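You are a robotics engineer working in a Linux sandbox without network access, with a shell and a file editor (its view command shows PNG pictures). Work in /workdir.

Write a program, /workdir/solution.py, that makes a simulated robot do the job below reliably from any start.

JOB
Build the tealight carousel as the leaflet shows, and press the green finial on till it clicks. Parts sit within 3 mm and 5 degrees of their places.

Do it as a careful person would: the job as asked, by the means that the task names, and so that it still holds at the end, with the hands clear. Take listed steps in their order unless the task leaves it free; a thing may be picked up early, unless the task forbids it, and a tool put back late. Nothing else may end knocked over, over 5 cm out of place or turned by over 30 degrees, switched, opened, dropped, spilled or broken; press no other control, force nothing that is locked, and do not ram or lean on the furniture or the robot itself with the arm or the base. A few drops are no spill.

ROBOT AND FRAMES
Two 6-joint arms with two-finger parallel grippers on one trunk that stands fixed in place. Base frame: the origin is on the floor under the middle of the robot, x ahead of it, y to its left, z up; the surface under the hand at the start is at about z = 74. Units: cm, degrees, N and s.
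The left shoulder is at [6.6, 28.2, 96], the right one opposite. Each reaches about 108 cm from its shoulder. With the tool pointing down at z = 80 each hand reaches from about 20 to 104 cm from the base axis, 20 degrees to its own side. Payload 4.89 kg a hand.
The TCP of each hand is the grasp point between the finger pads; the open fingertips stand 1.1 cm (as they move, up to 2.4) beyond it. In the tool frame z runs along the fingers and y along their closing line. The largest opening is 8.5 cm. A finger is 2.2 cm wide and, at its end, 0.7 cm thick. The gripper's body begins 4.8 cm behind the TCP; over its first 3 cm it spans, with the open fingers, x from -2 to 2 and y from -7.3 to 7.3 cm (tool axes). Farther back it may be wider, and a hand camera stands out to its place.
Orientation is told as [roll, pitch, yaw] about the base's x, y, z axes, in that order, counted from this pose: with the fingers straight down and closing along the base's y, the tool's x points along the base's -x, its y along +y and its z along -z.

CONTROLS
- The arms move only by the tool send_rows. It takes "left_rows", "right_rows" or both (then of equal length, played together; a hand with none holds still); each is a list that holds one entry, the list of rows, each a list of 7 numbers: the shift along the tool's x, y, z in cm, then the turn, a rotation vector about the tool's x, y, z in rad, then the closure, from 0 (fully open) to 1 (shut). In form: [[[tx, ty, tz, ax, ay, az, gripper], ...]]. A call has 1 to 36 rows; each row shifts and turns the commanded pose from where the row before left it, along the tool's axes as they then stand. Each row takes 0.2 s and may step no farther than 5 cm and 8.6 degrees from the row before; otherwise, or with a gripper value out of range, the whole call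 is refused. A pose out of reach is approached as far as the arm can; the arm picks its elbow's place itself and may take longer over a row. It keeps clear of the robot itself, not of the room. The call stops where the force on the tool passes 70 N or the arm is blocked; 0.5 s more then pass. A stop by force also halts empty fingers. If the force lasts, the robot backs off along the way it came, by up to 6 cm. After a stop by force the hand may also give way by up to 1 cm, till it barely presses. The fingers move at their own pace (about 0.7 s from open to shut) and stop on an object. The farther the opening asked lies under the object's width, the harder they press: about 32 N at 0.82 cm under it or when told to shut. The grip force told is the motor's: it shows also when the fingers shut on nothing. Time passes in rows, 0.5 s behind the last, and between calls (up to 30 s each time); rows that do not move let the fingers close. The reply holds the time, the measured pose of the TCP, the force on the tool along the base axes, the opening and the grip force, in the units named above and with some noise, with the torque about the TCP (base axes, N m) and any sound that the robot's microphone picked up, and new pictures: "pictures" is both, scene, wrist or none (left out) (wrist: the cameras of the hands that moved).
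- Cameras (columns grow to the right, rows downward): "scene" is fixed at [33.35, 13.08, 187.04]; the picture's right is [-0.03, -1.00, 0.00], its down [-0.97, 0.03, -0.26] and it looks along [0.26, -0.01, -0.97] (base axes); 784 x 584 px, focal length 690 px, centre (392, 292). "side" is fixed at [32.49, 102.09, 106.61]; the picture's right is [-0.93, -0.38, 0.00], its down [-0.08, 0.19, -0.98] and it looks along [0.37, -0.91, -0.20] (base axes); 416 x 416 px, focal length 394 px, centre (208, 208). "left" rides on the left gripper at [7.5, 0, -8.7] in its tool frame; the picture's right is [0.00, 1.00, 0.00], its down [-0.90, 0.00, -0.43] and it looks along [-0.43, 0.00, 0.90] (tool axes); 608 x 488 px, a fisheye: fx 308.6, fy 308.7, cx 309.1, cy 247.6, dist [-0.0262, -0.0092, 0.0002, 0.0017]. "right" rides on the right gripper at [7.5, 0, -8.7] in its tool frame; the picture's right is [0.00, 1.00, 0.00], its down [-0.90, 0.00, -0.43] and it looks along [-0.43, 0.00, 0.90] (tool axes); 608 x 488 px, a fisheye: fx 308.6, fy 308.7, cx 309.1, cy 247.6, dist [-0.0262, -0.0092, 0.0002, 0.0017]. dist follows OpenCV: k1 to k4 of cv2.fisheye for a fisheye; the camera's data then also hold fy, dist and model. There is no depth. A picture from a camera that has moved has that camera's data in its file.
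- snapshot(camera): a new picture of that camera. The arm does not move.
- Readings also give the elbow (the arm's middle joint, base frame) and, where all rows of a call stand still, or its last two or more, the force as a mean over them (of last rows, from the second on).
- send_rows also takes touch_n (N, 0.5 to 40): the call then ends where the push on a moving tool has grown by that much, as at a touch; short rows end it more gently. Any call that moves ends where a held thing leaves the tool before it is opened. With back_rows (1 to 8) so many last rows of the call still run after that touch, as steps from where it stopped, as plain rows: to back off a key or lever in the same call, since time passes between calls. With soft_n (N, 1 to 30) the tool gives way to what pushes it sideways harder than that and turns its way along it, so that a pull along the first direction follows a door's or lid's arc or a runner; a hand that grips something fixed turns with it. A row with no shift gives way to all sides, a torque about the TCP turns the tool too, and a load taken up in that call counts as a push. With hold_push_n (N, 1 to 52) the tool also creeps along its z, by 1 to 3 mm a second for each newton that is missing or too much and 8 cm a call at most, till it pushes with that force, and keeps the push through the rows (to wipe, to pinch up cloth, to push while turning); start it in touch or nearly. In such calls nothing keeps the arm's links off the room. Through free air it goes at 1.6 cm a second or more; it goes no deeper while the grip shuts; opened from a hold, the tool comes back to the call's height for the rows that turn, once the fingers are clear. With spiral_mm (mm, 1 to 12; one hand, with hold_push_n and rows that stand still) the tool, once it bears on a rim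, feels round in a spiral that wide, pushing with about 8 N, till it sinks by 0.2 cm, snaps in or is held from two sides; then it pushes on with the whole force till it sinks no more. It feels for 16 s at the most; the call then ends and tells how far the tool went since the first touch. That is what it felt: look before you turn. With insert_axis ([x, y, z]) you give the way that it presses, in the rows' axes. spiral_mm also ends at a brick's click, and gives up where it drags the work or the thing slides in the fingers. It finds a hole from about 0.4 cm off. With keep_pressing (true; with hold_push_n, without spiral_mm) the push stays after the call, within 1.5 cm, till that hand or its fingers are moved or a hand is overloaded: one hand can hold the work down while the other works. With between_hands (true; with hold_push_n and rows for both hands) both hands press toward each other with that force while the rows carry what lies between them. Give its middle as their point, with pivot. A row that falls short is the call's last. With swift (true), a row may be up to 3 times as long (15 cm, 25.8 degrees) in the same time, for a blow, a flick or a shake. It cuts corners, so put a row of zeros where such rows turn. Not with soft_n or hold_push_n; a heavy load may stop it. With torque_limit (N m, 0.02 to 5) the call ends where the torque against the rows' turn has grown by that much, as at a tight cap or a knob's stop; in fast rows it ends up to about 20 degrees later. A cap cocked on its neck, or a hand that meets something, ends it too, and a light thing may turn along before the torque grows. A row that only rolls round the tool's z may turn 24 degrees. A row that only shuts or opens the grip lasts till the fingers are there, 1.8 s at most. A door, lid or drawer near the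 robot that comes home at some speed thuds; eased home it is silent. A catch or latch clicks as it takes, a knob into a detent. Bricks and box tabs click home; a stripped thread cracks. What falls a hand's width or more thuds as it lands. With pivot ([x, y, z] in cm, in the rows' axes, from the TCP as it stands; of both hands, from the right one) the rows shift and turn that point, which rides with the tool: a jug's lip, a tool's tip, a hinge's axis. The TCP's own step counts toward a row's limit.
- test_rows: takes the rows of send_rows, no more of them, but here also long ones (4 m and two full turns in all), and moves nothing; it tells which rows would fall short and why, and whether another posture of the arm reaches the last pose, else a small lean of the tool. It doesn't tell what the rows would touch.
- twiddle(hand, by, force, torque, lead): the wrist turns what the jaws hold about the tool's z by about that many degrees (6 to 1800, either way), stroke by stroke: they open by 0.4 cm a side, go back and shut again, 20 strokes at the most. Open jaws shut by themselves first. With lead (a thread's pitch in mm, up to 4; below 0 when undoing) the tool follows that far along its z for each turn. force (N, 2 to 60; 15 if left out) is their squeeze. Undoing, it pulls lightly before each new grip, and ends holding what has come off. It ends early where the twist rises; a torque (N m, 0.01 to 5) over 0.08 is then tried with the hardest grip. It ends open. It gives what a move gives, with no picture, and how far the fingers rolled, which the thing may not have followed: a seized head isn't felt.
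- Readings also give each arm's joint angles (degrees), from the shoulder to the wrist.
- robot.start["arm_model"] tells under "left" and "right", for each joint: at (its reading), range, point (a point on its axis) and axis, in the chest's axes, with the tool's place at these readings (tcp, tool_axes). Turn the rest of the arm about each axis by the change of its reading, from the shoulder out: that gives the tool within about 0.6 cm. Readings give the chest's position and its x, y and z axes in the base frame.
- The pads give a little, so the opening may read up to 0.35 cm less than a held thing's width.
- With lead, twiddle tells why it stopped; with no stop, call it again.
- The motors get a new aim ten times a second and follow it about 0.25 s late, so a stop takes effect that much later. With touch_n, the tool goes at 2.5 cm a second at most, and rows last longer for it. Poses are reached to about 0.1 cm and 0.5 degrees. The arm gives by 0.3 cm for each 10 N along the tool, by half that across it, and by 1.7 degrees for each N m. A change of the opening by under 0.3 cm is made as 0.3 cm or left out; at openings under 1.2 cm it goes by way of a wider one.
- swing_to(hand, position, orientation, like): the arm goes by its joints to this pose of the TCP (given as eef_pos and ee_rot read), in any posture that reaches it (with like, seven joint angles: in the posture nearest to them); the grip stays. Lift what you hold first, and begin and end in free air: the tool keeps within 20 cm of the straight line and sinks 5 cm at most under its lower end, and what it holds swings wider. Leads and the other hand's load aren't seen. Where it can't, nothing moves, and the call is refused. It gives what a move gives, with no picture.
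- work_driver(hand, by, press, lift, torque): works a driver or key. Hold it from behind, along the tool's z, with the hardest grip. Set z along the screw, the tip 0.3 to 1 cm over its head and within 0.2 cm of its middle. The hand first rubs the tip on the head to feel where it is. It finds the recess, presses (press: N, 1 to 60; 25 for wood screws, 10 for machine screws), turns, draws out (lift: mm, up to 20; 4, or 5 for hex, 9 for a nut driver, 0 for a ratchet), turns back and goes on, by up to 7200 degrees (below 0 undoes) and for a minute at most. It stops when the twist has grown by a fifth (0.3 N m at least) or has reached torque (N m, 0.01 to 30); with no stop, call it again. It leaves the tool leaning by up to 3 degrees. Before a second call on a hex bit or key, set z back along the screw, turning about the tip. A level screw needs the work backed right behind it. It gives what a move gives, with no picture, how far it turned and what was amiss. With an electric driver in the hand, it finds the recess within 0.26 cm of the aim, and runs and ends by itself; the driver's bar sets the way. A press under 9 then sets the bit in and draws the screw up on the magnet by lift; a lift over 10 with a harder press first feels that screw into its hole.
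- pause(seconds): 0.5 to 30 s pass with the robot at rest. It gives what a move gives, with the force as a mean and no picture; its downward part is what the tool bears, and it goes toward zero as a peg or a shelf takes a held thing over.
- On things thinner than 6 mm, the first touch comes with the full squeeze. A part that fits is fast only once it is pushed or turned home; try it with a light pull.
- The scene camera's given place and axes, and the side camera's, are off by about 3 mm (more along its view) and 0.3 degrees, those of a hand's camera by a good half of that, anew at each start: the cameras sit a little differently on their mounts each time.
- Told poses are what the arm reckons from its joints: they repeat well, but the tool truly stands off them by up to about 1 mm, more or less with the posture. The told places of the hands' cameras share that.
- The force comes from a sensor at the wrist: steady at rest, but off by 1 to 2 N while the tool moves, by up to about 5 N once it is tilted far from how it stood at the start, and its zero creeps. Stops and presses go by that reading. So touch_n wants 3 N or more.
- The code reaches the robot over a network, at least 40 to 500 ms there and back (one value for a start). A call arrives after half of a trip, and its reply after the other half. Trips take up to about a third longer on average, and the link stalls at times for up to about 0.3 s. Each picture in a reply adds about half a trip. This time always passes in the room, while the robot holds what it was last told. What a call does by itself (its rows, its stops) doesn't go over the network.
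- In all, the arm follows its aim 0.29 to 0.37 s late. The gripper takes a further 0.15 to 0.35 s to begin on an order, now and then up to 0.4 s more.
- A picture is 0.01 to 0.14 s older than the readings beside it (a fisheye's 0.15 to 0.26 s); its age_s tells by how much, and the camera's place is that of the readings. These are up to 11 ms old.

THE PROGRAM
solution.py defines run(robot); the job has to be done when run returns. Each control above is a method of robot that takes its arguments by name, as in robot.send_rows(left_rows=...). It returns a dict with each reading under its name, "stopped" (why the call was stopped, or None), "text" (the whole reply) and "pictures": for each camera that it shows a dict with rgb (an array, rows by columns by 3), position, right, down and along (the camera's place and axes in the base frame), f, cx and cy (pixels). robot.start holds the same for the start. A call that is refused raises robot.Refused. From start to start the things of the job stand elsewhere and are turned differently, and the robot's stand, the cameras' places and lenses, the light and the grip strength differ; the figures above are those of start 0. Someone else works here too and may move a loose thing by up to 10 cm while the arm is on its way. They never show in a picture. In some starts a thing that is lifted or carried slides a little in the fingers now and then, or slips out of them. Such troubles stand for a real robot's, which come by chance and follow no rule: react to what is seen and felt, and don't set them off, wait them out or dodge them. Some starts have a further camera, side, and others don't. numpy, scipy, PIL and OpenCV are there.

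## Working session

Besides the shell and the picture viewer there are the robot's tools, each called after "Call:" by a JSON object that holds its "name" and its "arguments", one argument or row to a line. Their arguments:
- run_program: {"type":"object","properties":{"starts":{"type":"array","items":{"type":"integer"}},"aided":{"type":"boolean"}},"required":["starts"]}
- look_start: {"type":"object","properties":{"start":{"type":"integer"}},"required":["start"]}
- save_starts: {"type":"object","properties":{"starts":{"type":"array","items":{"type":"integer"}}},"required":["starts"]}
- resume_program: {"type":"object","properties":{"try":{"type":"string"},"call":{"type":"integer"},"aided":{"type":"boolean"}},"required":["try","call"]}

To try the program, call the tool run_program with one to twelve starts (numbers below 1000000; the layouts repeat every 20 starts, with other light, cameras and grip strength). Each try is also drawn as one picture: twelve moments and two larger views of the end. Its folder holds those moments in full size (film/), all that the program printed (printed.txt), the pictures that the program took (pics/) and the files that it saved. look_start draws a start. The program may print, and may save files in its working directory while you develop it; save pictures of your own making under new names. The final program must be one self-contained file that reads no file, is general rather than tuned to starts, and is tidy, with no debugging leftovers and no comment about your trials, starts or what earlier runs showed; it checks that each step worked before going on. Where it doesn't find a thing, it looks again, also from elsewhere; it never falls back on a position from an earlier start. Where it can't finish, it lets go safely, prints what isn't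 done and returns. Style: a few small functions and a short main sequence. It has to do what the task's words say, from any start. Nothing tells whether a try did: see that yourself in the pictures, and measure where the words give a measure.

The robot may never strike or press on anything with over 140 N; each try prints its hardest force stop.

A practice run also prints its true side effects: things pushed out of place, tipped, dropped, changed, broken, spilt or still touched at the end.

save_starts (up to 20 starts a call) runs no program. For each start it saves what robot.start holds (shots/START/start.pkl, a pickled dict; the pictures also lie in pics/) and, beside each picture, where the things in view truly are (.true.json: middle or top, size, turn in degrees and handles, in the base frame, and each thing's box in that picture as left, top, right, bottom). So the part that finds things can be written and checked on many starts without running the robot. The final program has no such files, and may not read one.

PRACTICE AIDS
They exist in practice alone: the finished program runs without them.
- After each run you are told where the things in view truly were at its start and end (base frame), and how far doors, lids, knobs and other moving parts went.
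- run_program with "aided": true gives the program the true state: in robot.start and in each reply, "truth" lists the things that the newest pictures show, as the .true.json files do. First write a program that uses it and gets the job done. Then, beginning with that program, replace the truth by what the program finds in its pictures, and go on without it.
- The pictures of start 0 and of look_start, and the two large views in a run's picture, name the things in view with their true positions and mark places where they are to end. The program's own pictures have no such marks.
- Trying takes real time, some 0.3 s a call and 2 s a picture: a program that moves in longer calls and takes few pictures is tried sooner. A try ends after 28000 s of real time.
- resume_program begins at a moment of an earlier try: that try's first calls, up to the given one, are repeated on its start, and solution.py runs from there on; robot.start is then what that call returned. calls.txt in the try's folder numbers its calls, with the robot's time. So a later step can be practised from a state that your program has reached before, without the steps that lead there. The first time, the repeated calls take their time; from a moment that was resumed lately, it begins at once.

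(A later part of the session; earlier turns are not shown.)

```bash
cd /workdir/dev; cat p4_vision.py p5_find.py
```

```text
from p3_parts import *


# ---------------------------------------------------------------- pictures

HUES = {"wood": (24, 46, 0.2), "brown": (-12, 46, 0.17), "red": (-20, 12, 0.16), "green": (64, 170, 0.14),
        "brass": (34, 62, 0.25), "teal": (160, 198, 0.4)}
Fit = namedtuple("Fit", "score pose")


def best(fits):
    return max(fits, key=lambda fit: fit.score)


class View:
    """A picture, its camera's pose, and the shapes of the robot that may screen off a part of it."""

    def __init__(self, picture, camera, screens, hand=None):
        self.lens, self.camera, self.screens, self.hand = picture, camera, screens, hand
        self.centre = np.array([picture["cx"], picture["cy"]])
        self.image = cv2.GaussianBlur(picture["rgb"].astype(np.float32), (0, 0), 0.6)
        self.washed_out = cv2.erode(np.uint8(self.image.min(2) > 245), np.ones((7, 7), np.uint8)) > 0

    @property
    def eye(self):
        return self.camera[:3, 3]

    def spread(self, off_axis):
        """How far from the picture's centre, in focal lengths, a ray at this angle lands."""
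        if "dist" not in self.lens:
            return np.tan(np.minimum(off_axis, 1.4))
        return off_axis * np.polyval([*self.lens["dist"][::-1], 1], off_axis ** 2)

    def project(self, points):
        local = apply(inv(self.camera), points)
        spread = self.spread(np.arctan2(norm(local[..., :2]), local[..., 2]))
        focal = (self.lens["f"], self.lens.get("fy", self.lens["f"]))
        return unit(local[..., :2]) * spread[..., None] * focal + self.centre

    def pixels(self, points):
        """The rows and the columns of the pixels nearest to the points."""
        return np.clip(self.project(points).round().astype(int)[:, ::-1], 0, np.array(self.image.shape[:2]) - 1).T

    def sample(self, grid):
        """The picture's colours at a grid of places between its pixels."""
        return cv2.remap(self.image, grid.astype(np.float32), None, cv2.INTER_LINEAR)

    def hit(self, pixel, point):
        """Where the ray through a pixel comes down to the height of a point."""
        offset, angles = (pixel - self.centre) / self.lens["f"], np.linspace(0, 1.4, 200)
        off_axis = np.interp(norm(offset), self.spread(angles), angles)
        ray = self.camera[:3, :3] @ np.r_[unit(offset) * np.sin(off_axis), np.cos(off_axis)]
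        return self.eye + ray * (point[2] - self.eye[2]) / ray[2]

    def scale(self, point):
        return self.lens["f"] / norm(point - self.eye)

    def contour(self, solid):
        """The pixels round a convex solid, whose straight edges a fisheye bends."""
        rays = apply(aligning(solid.mean(0) - self.eye, Z), solid - self.eye)
        flat = (rays[:, :2] / np.maximum(rays[:, 2:], 0.1)).astype(np.float32)
        rim = solid[cv2.convexHull(flat, returnPoints=False)[:, 0]]
        return self.project(np.linspace(rim, np.roll(rim, -1, 0), 8, endpoint=False, axis=1).reshape(-1, 3))

    def draw(self, figures, grow=0):
        """A mask of the posed shapes."""
        mask = np.zeros(self.image.shape[:2], np.uint8)
        for shape, T in figures:
            if angle(apply(T, shape.middle) - self.eye, self.camera[:3, 2]) < 100:
                for solid in shape.solids:
                    contour = np.clip(self.contour(apply(T, solid)), -3000, 3000)
                    cv2.fillPoly(mask, [contour.round().astype(np.int32)], 1)
        return cv2.dilate(mask, np.ones((2 * grow + 1,) * 2, np.uint8)) > 0

    def stamp(self, shape, T, zoom, half):
        """A small mask of one posed shape, centred on its middle."""
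        mask, centre = np.zeros((2 * half + 1,) * 2, np.uint8), self.project(apply(T, shape.middle))
        pixels = np.round(16 * ((self.project(apply(T, shape.corners)) - centre) * zoom + half)).astype(np.int32)
        for solid in np.split(pixels, np.cumsum([len(solid) for solid in shape.solids[:-1]], dtype=int)):
            cv2.fillConvexPoly(mask, cv2.convexHull(solid), 1, shift=4)
        return mask

    def colours(self):
        """Masks of the colours, taking the bluish grey table for white."""
        brightness, balanced = self.image.max(2), self.image / (0.85, 0.92, 1.0)
        plain = (balanced.min(2) > 0.7 * balanced.max(2)) & (brightness >= np.percentile(brightness, 60))
        white = np.median(self.image[plain], 0) if plain.any() else np.full(3, 180, np.float32)
        hue, saturation, value = cv2.split(cv2.cvtColor(self.image / white, cv2.COLOR_RGB2HSV))
        masks = {name: ((hue - low) % 360 < high - low) & (saturation > least) & (value > 0.14)
                 for name, (low, high, least) in HUES.items()}
        red = self.image[..., 0]
        around = cv2.resize(cv2.medianBlur(red[::8, ::8].astype(np.uint8), 31), red.shape[::-1])
        around = np.maximum(around, 0.9 * white[0])
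        pale = np.where(self.image > 240, np.inf, self.image / white).min(2) > 0.78 * value
        masks["white"] = (red - around > 0.45 * (255 - around)) & (pale | (self.image.min(2) > 228))
        gleams = (value > 1.1) & cv2.dilate(masks["brass"].astype(np.uint8), np.ones((7, 7), np.uint8)).astype(bool)
        masks["brass"] |= gleams & masks["white"]
        masks["grey"] = (value < 0.85) & (saturation < 0.25) & (saturation > 0.02) & (np.abs(hue - 230) < 50)
        return masks

    def screened(self):
        return self.draw(self.screens, 2)

    def evidence(self, kind, others):
        """1 where the picture has the kind's colour, -1 where it has not, and between where that tells little."""
        alike = [thing.figure for thing in others if thing.kind.colour == kind.colour or thing.kind is LEAFLET
                 or kind is SPINDLE and thing.kind.colour in ("wood", "white")]
        alike += [(RIMS, thing.pose) for thing in others if kind is SPINDLE and thing.kind is BASE]
        coloured = self.colours[kind.colour] & ~self.draw(alike, 2)
        doubtful = self.screened | self.draw([thing.figure for thing in others], 2)
        return np.where(coloured, 1, np.where(doubtful, -0.4, -1)).astype(np.float32)

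    def shown(self, shape, T, points, others):
        """The indices of those points of a posed shape that the picture shows."""
        pixels = self.project(apply(T, points))
        inside = np.all((pixels > 8) & (pixels < np.array(self.image.shape[1::-1]) - 8), 1)
        if "dist" in self.lens:
            inside &= norm(pixels - self.centre) < 295
        shown = np.flatnonzero(inside & ~shape.hides(points, apply(inv(T), self.eye)))
        screens = self.screens + [thing.figure for thing in others]
        if screens:
            sight = unit(apply(T, shape.middle) - self.eye)
            aside = norm(np.cross([apply(place, screen.middle) - self.eye for screen, place in screens], sight))
            for (screen, place), distance in zip(screens, aside):
                if distance < screen.radius + 1.5 * shape.radius:
                    back = inv(place)
                    shown = shown[~screen.hides(apply(back @ T, points[shown]), apply(back, self.eye), 0.08)]
        return shown

    def outline(self, shape, T, others):
        """The points on the edges that show, in the shape's frame, with their pixels and normals in the picture."""
        points, _, first, second = shape.edges.transpose(1, 0, 2)
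        sight = apply(inv(T), self.eye) - points
        one, two = dot(sight, first) > 0, dot(sight, second) > 0
        edges = shape.edges[(one != two) | one & two & (dot(first, second) < 0.8)]
        edges = edges[self.shown(shape, T, edges[:, 0], others)]
        edges = edges[~self.washed_out[tuple(self.pixels(apply(T, edges[:, 0])))]]
        pixels = self.project(apply(T, edges[:, 0]))
        along = unit(self.project(apply(T, edges[:, 0] + 0.02 * edges[:, 1])) - pixels)
        return edges[:, 0], pixels, along[:, ::-1] * (-1, 1)

    def tint(self, kind, T, others):
        """Whether evenly spread pixels of a thing have its colour; those too bright to tell are left out."""
        pitch, points = kind.marks.radius / 16, kind.marks.surface(kind.marks.radius / 16)
        pixels = self.pixels(apply(T, points[self.shown(kind.marks, T, points, others)]))
        spread = tuple(pixels[:, np.unique(pixels // (pitch * self.scale(T[:3, 3])), axis=1, return_index=True)[1]])
        coloured = self.colours[kind.colour][spread] | self.washed_out[spread] & (kind is TEALIGHT)
        return coloured[coloured | (self.image[spread][:, 0] < 250)]

    def edge_offsets(self, pixels, normals, reach):
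        """How far along each normal the likeliest edge lies, in pixels; NaN where there is none."""
        if not len(pixels):
            return np.zeros(0)
        steps, profile = np.arange(-reach - 1, reach + 1.01, 0.5), 0
        for aside in (-1.5, 0, 1.5):
            grid = (pixels + aside * normals[:, ::-1] * (1, -1))[:, None] + steps[:, None] * normals[:, None]
            profile = profile + self.sample(grid) / 3
        slope, steps = norm(profile[:, 2:] - profile[:, :-2]), steps[2:-2]
        before, here, after = slope[:, :-2], slope[:, 1:-1], slope[:, 2:]
        merit = ((here >= before) & (here >= after) & (here > 6)) * np.sqrt(here) * np.exp(-1.4 * (steps / reach) ** 2)
        offsets = steps + 0.25 * (before - after) / np.minimum(before - 2 * here + after, -1e-6)
        return np.where(merit.max(1) > 0, offsets[np.arange(len(pixels)), merit.argmax(1)], np.nan)


def match(view, evidence, shape, poses, reach=None):
    """How well the shape fits the evidence in each pose. With a reach, each is slid level to its best place."""
    middles = apply(np.array(poses), [shape.middle])[:, 0]
    centre, scale = view.project(middles.mean(0)), view.scale(middles.mean(0))
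    zoom = min(1.0, 26 / (shape.radius * scale))
    half = int(1.3 * shape.radius * scale * zoom) + 4
    offsets = np.round((view.project(middles) - centre) * zoom).astype(int)
    slack = int(reach * scale * zoom) if reach else np.abs(offsets).max()
    frame = np.c_[zoom * np.eye(2), half + slack - zoom * centre]
    field = cv2.warpAffine(cv2.GaussianBlur(evidence, (0, 0), 0.4 / zoom), frame, (2 * (half + slack) + 1,) * 2)
    fits = []
    for T, middle, (column, row) in zip(poses, middles, offsets + slack):
        body = view.stamp(shape, T, zoom, half)
        ring = cv2.dilate(body, np.ones((5, 5), np.uint8)) - body
        template = np.float32(0.6 * body / max(body.sum(), 1) - 0.4 * ring / max(ring.sum(), 1))
        if reach:
            _, score, _, spot = cv2.minMaxLoc(cv2.matchTemplate(field, template, cv2.TM_CCORR))
            fits.append(Fit(score, pose(view.hit(centre + (np.array(spot) - slack) / zoom, middle) - middle) @ T))
        else:
            fits.append(Fit(float(np.sum(field[row:row + len(body), column:column + len(body)] * template)), T))
    return fits


def refine(views, shape, T, frame, doubt, others=(), reaches=(6, 4, 3, 2, 2)):
    """Moves a shape till its edges lie on those of the pictures; the score is the share of them that do.

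    doubt tells how far the pose may be off, along and about the axes of frame. In the score, the edges of
    each direction count about alike, however few they are.
    """
    def moved(step):
        return frame @ twist(step) @ inv(frame) @ T

    state, prior = np.zeros(6), np.diag(np.r_[doubt[:3], np.radians(doubt[3:])] ** -2.0)
    for reach in reaches:
        slopes, offsets, directions = [], [], []
        for view in views:
            points, pixels, normals = view.outline(shape, moved(state), others)
            offsets.append(view.edge_offsets(pixels, normals, reach))
            directions += list(4 * len(offsets) + np.round(np.arctan2(*normals.T) / np.pi * 4).astype(int) % 4)
            slopes.append(np.stack([dot(view.project(apply(moved(state + nudge), points)) - pixels, normals) / 1e-4
                                    for nudge in 1e-4 * np.eye(6)], 1))
        slopes, offsets, step = np.vstack(slopes), np.nan_to_num(np.concatenate(offsets), nan=99), np.zeros(6)
        for _ in range(8):
            weights = (1 + ((offsets - slopes @ step) / max(0.7, reach / 3)) ** 2) ** -2 * 600 / max(len(offsets), 80)
            step = np.linalg.solve(slopes.T * weights @ slopes + prior, slopes.T * weights @ offsets - prior @ state)
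        state = state + step
    shares = 1 / (np.bincount(directions + [0])[directions] + 15)
    return Fit(shares[np.abs(offsets - slopes @ step) < 0.9].sum() / max(shares.sum(), 0.8), moved(state))
from p4_vision import *


# ---------------------------------------------------------------- finding things

WORKTOP = Shape([box((26, 103), (-37, 64), (TABLE, TABLE + 1)), box((56, 103), (-52, -37), (TABLE, TABLE + 1))])
FLAT, FREE = (1, 1, 0.04, 0.5, 0.5, 15), (1, 1, 1, 15, 15, 15)


def resting_poses(kind, point, others):
    """The poses in which a thing may rest at a point: on the table, or on the base if that stands there."""
    bases = [other for other in others if other.kind is BASE and kind in STEPS]
    apart = min([norm((base.middle - point)[:2]) for base in bases], default=np.inf)
    floors = [TABLE] * int(apart > 8) + [TABLE + 1.8] * int(apart < 10)
    return [shift(*point[:2], floor) @ rest for floor in floors for rest in kind.rests]


def tumbled_poses(kind, point):
    """Poses with the middle at point, in which a thing may lie or lean on another."""
    leans = [turn(Y, 90 - slope) for slope in range(-90, 91, 15)] if kind.turned else [
        turn(Y, pitch) @ turn(X, roll) for pitch in range(-30, 31, 15) for roll in range(0, 360, 30)]
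    return [pose(point) @ turn(Z, yaw) @ lean @ pose(-kind.shape.middle) for lean in leans for yaw in range(0, 360, 12)]


def distinct(kind, fits, count):
    """The best so many fits that differ from each other in their turn or height."""
    def differ(A, B):
        return angle(A[:3, 2 * kind.turned:3].T, B[:3, 2 * kind.turned:3].T).max() > 25 or abs(A[2, 3] - B[2, 3]) > 0.5

    kept = []
    for fit in sorted(fits, key=lambda fit: -fit.score):
        if len(kept) < count and all(differ(fit.pose, other.pose) for other in kept):
            kept.append(fit)
    return kept


def buried(kind, T, others):
    """The share of a thing that would be in the table or in other things."""
    points = apply(T, kind.shape.surface(kind.shape.radius / 12))
    share = np.mean(points[:, 2] < TABLE - 0.6)
    if T[2, 2] > 0.98:  # An upright thing may stand in a hole, but no hole goes down to the table.
        points = [T[:3, 3] + 0.4 * Z] if T[2, 3] < TABLE + 0.3 else []
    for other in others:
        if len(points) and norm(other.middle - points[0]) < other.kind.shape.radius + 2 * kind.shape.radius:
            share += other.contains(points).mean()
    return share


def judge(views, kind, T, frame, doubt, others, reaches=(6, 4, 3, 2, 2), colour=0.2):
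    """Refines a pose; the score, up to 1, tells how well its edges and its colour agree with the pictures."""
    score, T = refine(views, kind.marks if kind is LEAFLET else kind.shape, T, frame, doubt, others, reaches)
    tints = np.concatenate([view.tint(kind, T, others) for view in views])
    colour *= kind is not TEALIGHT or T[2, 2] > 0.8  # Wax looks white only in the light from above.
    return Fit((1 - colour) * score + colour * tints.sum() / max(len(tints), 20) - 2 * buried(kind, T, others), T)


def triangulate(views, kind, fits):
    """One fit from those that two views have of a thing in the same turn."""
    rays = [unit(apply(fit.pose, kind.marks.middle) - view.eye) for view, fit in zip(views, fits)]
    lengths = np.linalg.lstsq(np.c_[rays[0], -rays[1]], views[1].eye - views[0].eye)[0]
    one, two = (view.eye + length * ray for view, length, ray in zip(views, lengths, rays))
    T = pose((one + two) / 2 - apply(fits[0].pose, kind.marks.middle)) @ fits[0].pose
    return Fit((fits[0].score + fits[1].score) / 2 - 0.1 * norm(one - two), T)


def identify(views, kind, poses, reach, others):
    """The best of the poses, slid to its place and refined: on the table with one view, anywhere with two."""
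    evidence = [view.evidence(kind, others) for view in views]
    matches = [match(view, field, kind.marks, poses, reach) for view, field in zip(views, evidence)]
    if len(views) == 1:
        guesses, doubt = distinct(kind, [Fit(score - buried(kind, T, others), T) for score, T in matches[0]], 3), FLAT
    else:
        guesses, doubt = distinct(kind, [triangulate(views, kind, pair) for pair in zip(*matches)], 10), FREE
    yaws = range(0, SYMMETRY.get(kind, 1), 8)
    guesses = [T @ turn(Z, yaw) for _, T in guesses for yaw in (yaws if T[2, 2] > 0.9 else [0])]
    reaches = (6, 4, 3, 2, 2) if "dist" in views[0].lens or kind.shape.radius > 12 else (3, 2, 1.5)
    fits = [judge(views, kind, T, pose(apply(T, kind.shape.middle)), doubt, others, reaches, 0.5) for T in guesses]
    areas = [match(views[0], evidence[0], kind.marks, [T])[0].score for _, T in fits]
    return best(Fit(0.7 * score + 0.3 * area - 0.08 * (T[2, 2] < -0.5), T) for (score, T), area in zip(fits, areas))


def find_by_edges(views, kind, point, others):
    """The resting pose near a point that the edges bear out best, for a thing whose colour does not show."""
    span, fits = np.arange(-1.6, 1.7, 0.16), []
    slides = box(span, span, [0])
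    for T in resting_poses(kind, point, others):
        strength = np.zeros(len(slides))
        for view in views:
            points, _, normals = view.outline(kind.shape, T, others)
            if len(points):
                pixels = view.project(apply(T, points) + slides[:, None])
                inner, outer = (view.sample(pixels + normals * way) for way in (1.5, -1.5))
                strength += np.minimum(norm(inner - outer), 20).mean(1)
        fits.append(Fit(strength.max(), pose(slides[strength.argmax()]) @ T))
    return best(judge(views, kind, T, pose(apply(T, kind.shape.middle)), FLAT, others, (3, 2, 2))
                for _, T in distinct(kind, fits, 4))


def find_grip(views, hand, others):
    """Where the held part is. It may have slid along the pads or turned between them, but likelier has not."""
    kind, expected, frame = hand.held.kind, hand.held.pose, hand.tool @ shift(z=fingertip(hand.width) - 1.07)

    def merit(fit):
        return fit.score - 0.06 * norm(untwist(inv(frame) @ fit.pose @ inv(expected) @ frame) * (1, 1, 1, 3, 3, 3))

    steps = np.arange(-1.25, 1.3, 0.25)
    slides = [frame @ shift(x, 0, z) @ turn(Y, tilt) @ inv(frame) @ expected
              for x, z, tilt in box(steps, steps, range(-36, 37, 6))]
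    guesses = sorted(match(views[-1], views[-1].evidence(kind, others), kind.shape, slides), key=merit, reverse=True)
    return max((judge(views, kind, T, frame, (0.2, 0.04, 0.2, 0.4, 3, 0.4), others, (8, 6, 4, 3, 2, 2))
                for T in [expected] + [guess.pose for guess in guesses[:18:3]]), key=merit)


def by_wick(views, T, others):
    """A tealight's pose with the wick on the right end. Where glare hides the wick, one that lies flat is upright."""
    facing, averted = sorted((T, T @ overturn(1.7)), key=lambda end: angle(views[-1].eye - end[:3, 3], end[:3, 2]))
    span, patches = np.arange(-0.24, 0.25, 0.04), []
    for view in views:
        if 15 < angle(view.eye - facing[:3, 3], facing[:3, 2]) < 70 and view.hand.glare < 0.1:
            pixels = tuple(view.pixels(apply(facing, box(span, span, [1.8, 2.1]))))
            patches.append([view.image[pixels], cv2.medianBlur(view.image.astype(np.uint8), 9)[pixels]])
    by_wick.log = [round(float(np.abs(a / b.clip(1) - 1).max()), 2) for a, b in patches]  # DEBUG
    if not patches:
        return T
    (middle, wax), tip = np.concatenate(patches, 1), apply(averted, [2.3 * Z])
    flat = tip[0, 2] < TABLE - 0.3 or any(other.contains(tip)[0] for other in others)
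    return facing if np.abs(middle / wax.clip(1) - 1).max() > 0.055 or flat and wax.min() > 240 else averted


def by_peg(views, T, others):
    """A vane's pose, rolled over if the views have the peg on its other side."""
    same, rolled = (judge(views, VANE, guess, guess, (0.05, 0.05, 0.05, 0.5, 0.5, 0.5), others, (3, 2)).score
                    for guess in (T, T @ overturn(1.2)))
    by_wick.log = np.round([same, rolled], 2)  # DEBUG
    return T @ overturn(1.2) if rolled > same + 0.08 else T


def by_hole(views, T, others):
    """The pose of a mast that does not stand, with the hole at the right end if a view shows either end."""
    face = lathe((0.2, 11.5), (0.8, 11.5))
    for view, (end, other) in itertools.product(views[::-1], itertools.permutations((T, T @ overturn(11.5)))):
        aslant = angle(view.eye - apply(end, 11.5 * Z), end[:3, 2])
        if T[2, 2] < 0.95 and aslant < 75 and len(view.shown(MAST.shape, end, face, others)) == len(face):
            middle, rim = np.median(view.image[tuple(view.pixels(apply(end, face)))].sum(1).reshape(2, -1), 1)
            by_wick.log = round(aslant), round(float(middle / rim), 2)  # DEBUG
            return end if middle < 0.88 * rim else other
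    return T


def right_way_up(views, kind, T, others):
    check = {TEALIGHT: by_wick, VANE: by_peg, MAST: by_hole}.get(kind)
    return check(views, T, others) if check else T


def find_turn(view, hub, vanes, others):
    """By how much the hub has turned, as the vanes in it show in a view of them all."""
    solids = [apply(inv(hub.pose) @ vane.pose, solid) for vane in vanes for solid in VANE.shape.solids[::2]]
    shape = Shape(solids, pitch=0.3)
    fits = [Fit(score - abs(yaw) / 2000, T) for yaw in range(-180, 180, 4) for score, T in
            [refine([view], shape, hub.pose @ turn(Z, yaw), hub.pose, (0.1, 0.1, 0.1, 0.5, 0.5, 3), others, (6, 4, 2))]]
    return heading(inv(hub.pose) @ best(fits).pose) if best(fits).score > 0.5 else 0.0


def find_wall(view):
    """How far ahead the wall stands, by the edges of its foot and of its sill."""
    places, merit = np.arange(95, 112, 0.25), 0
    for x, z in ((0, TABLE), (-5.7, 90.8), (-5.4, 92.8)):
        edge, contrasts = box([x], range(-40, 10, 2), [z]), []
        for place in places:
            seen = edge[view.shown(WALL, shift(place), edge, ())] + place * X
            before, behind = (view.image[tuple(view.pixels(seen + step * (X + Z)))].sum(1) for step in (-0.25, 0.25))
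            contrasts.append(abs(np.median(before - behind)) if len(seen) > 5 else 0)
        merit = merit + np.sqrt(np.convolve(contrasts, np.hanning(7), "same"))
    return places[merit.argmax()]


def find_cloth(view):
    """Points over the teal cloth, as high as the things that lie on it."""
    spots = box(range(22, 90), range(-60, -20), [TABLE + 1.5])
    teal = cv2.erode((view.colours["teal"] & ~view.screened).astype(np.uint8), np.ones((7, 7), np.uint8))
    spots = spots[np.pad(teal[1:-1, 1:-1], 1)[tuple(view.pixels(spots))] > 0]
    return np.vstack([spots + height * Z for height in (0, 1.5, 3, 4.5)])


def still_there(view, thing, others):
    """Whether the picture bears out where a thing is thought to be, or at least does not deny it."""
    marks = thing.kind.marks
    if match(view, view.evidence(thing.kind, others), marks, [thing.pose], 1.5)[0].score > 0.35:
        return True
    return view.screened[tuple(view.pixels(apply(thing.pose, marks.corners)))].mean() > 0.3


def likeliest_point(views, kind, others, around):
    """The point, near or below the given one, at which all the views show most of the kind's colour."""
    span, heights = np.arange(-8, 8.1, 0.3), np.arange(TABLE + 0.6, max(around[2], TABLE + 4) + 2, 0.3)
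    points, votes = box(around[0] + span, around[1] + span, heights), 0
    for view in views:
        blurred = cv2.GaussianBlur(view.evidence(kind, others), (0, 0), 0.6 * view.scale(around))
        votes = votes + np.pad(blurred[1:-1, 1:-1], 1, constant_values=-1)[tuple(view.pixels(points))]
    return points[votes.argmax()]


def find_tumbled(views, kind, around, others):
    """The best fit, in any pose, of a thing that two views show near a point."""
    point = likeliest_point(views, kind, others, around)
    fit = identify(views, kind, tumbled_poses(kind, point), kind.shape.radius, others)
    if fit.score >= 0.65:
        return fit
    return best([Fit(fit.score - 0.1, fit.pose), find_by_edges(views, kind, point, others)])


def mast_in_block(view, others):
    """A list with the mast, if it stands in one of the holes of its block."""
    holes = [thing.pose @ shift(x, 0, 0.6) for thing in others if thing.kind is BLOCK for x in (2.8, -2.8)]
    fits = [judge([view], MAST, T, T, (0.4, 0.4, 0.04, 0.5, 0.5, 1), others, (3, 2, 1.5), 0.5) for T in holes]
    return [Thing(MAST, best(fits).pose)] if fits and best(fits).score > 0.5 else []


def home_in(view, evidence, kind, seed, size, others):
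    """The best fit of a resting thing to a patch of its colour, of this size, round the seed."""
    widest = size / 2 + kind.shape.radius * (1 if kind is LEAFLET else 0.4)
    for reach in [min(widest, 40)] + [finer for finer in (widest / 5, widest / 25) if finer > 1.5]:
        rough = best(match(view, evidence, kind.marks, resting_poses(kind, seed, others), reach))
        seed = apply(rough.pose, kind.marks.middle)
    return identify([view], kind, resting_poses(kind, seed, others), 1.5, others) if rough.score > 0.2 else rough


def search(view, kind, count, others):
    """Up to count things of a kind on the worktop, leaving aside what the other things account for."""
    if kind is MAST and count and (standing := mast_in_block(view, others)):
        return standing
    found, known = [], list(others)
    untried = view.draw([(WORKTOP, np.eye(4))]) & ~view.draw([(KEEP_OFF, np.eye(4))]) & ~view.draw(view.screens, 12)
    evidence = view.evidence(kind, known)
    while sum(fit.score > 0.75 for fit in found) < count:
        _, labels, stats, centres = cv2.connectedComponentsWithStats(((evidence > 0) & untried).astype(np.uint8))
        if len(stats) < 2:
            break
        blob = 1 + stats[1:, cv2.CC_STAT_AREA].argmax()
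        area, seed = stats[blob, cv2.CC_STAT_AREA], view.hit(centres[blob], Z * (TABLE + min(kind.shape.middle[2], 5)))
        if area / view.scale(seed) ** 2 < 0.12 * kind.shape.radius ** 1.5:
            break
        fit = home_in(view, evidence, kind, seed, stats[blob, 2:4].max() / view.scale(seed), known)
        fresh = fit.score > 0.45 and view.draw([(kind.shape, fit.pose)])[labels > 0].sum() > 0.1 * area
        if fresh:
            found.append(fit)
            known.append(Thing(kind, fit.pose))
            evidence = view.evidence(kind, known)
        untried &= ~view.draw([(kind.shape, fit.pose)], 2) if fresh else labels != blob
    return [Thing(kind, fit.pose) for fit in sorted(found, key=lambda fit: -fit.score)[:count]]
```

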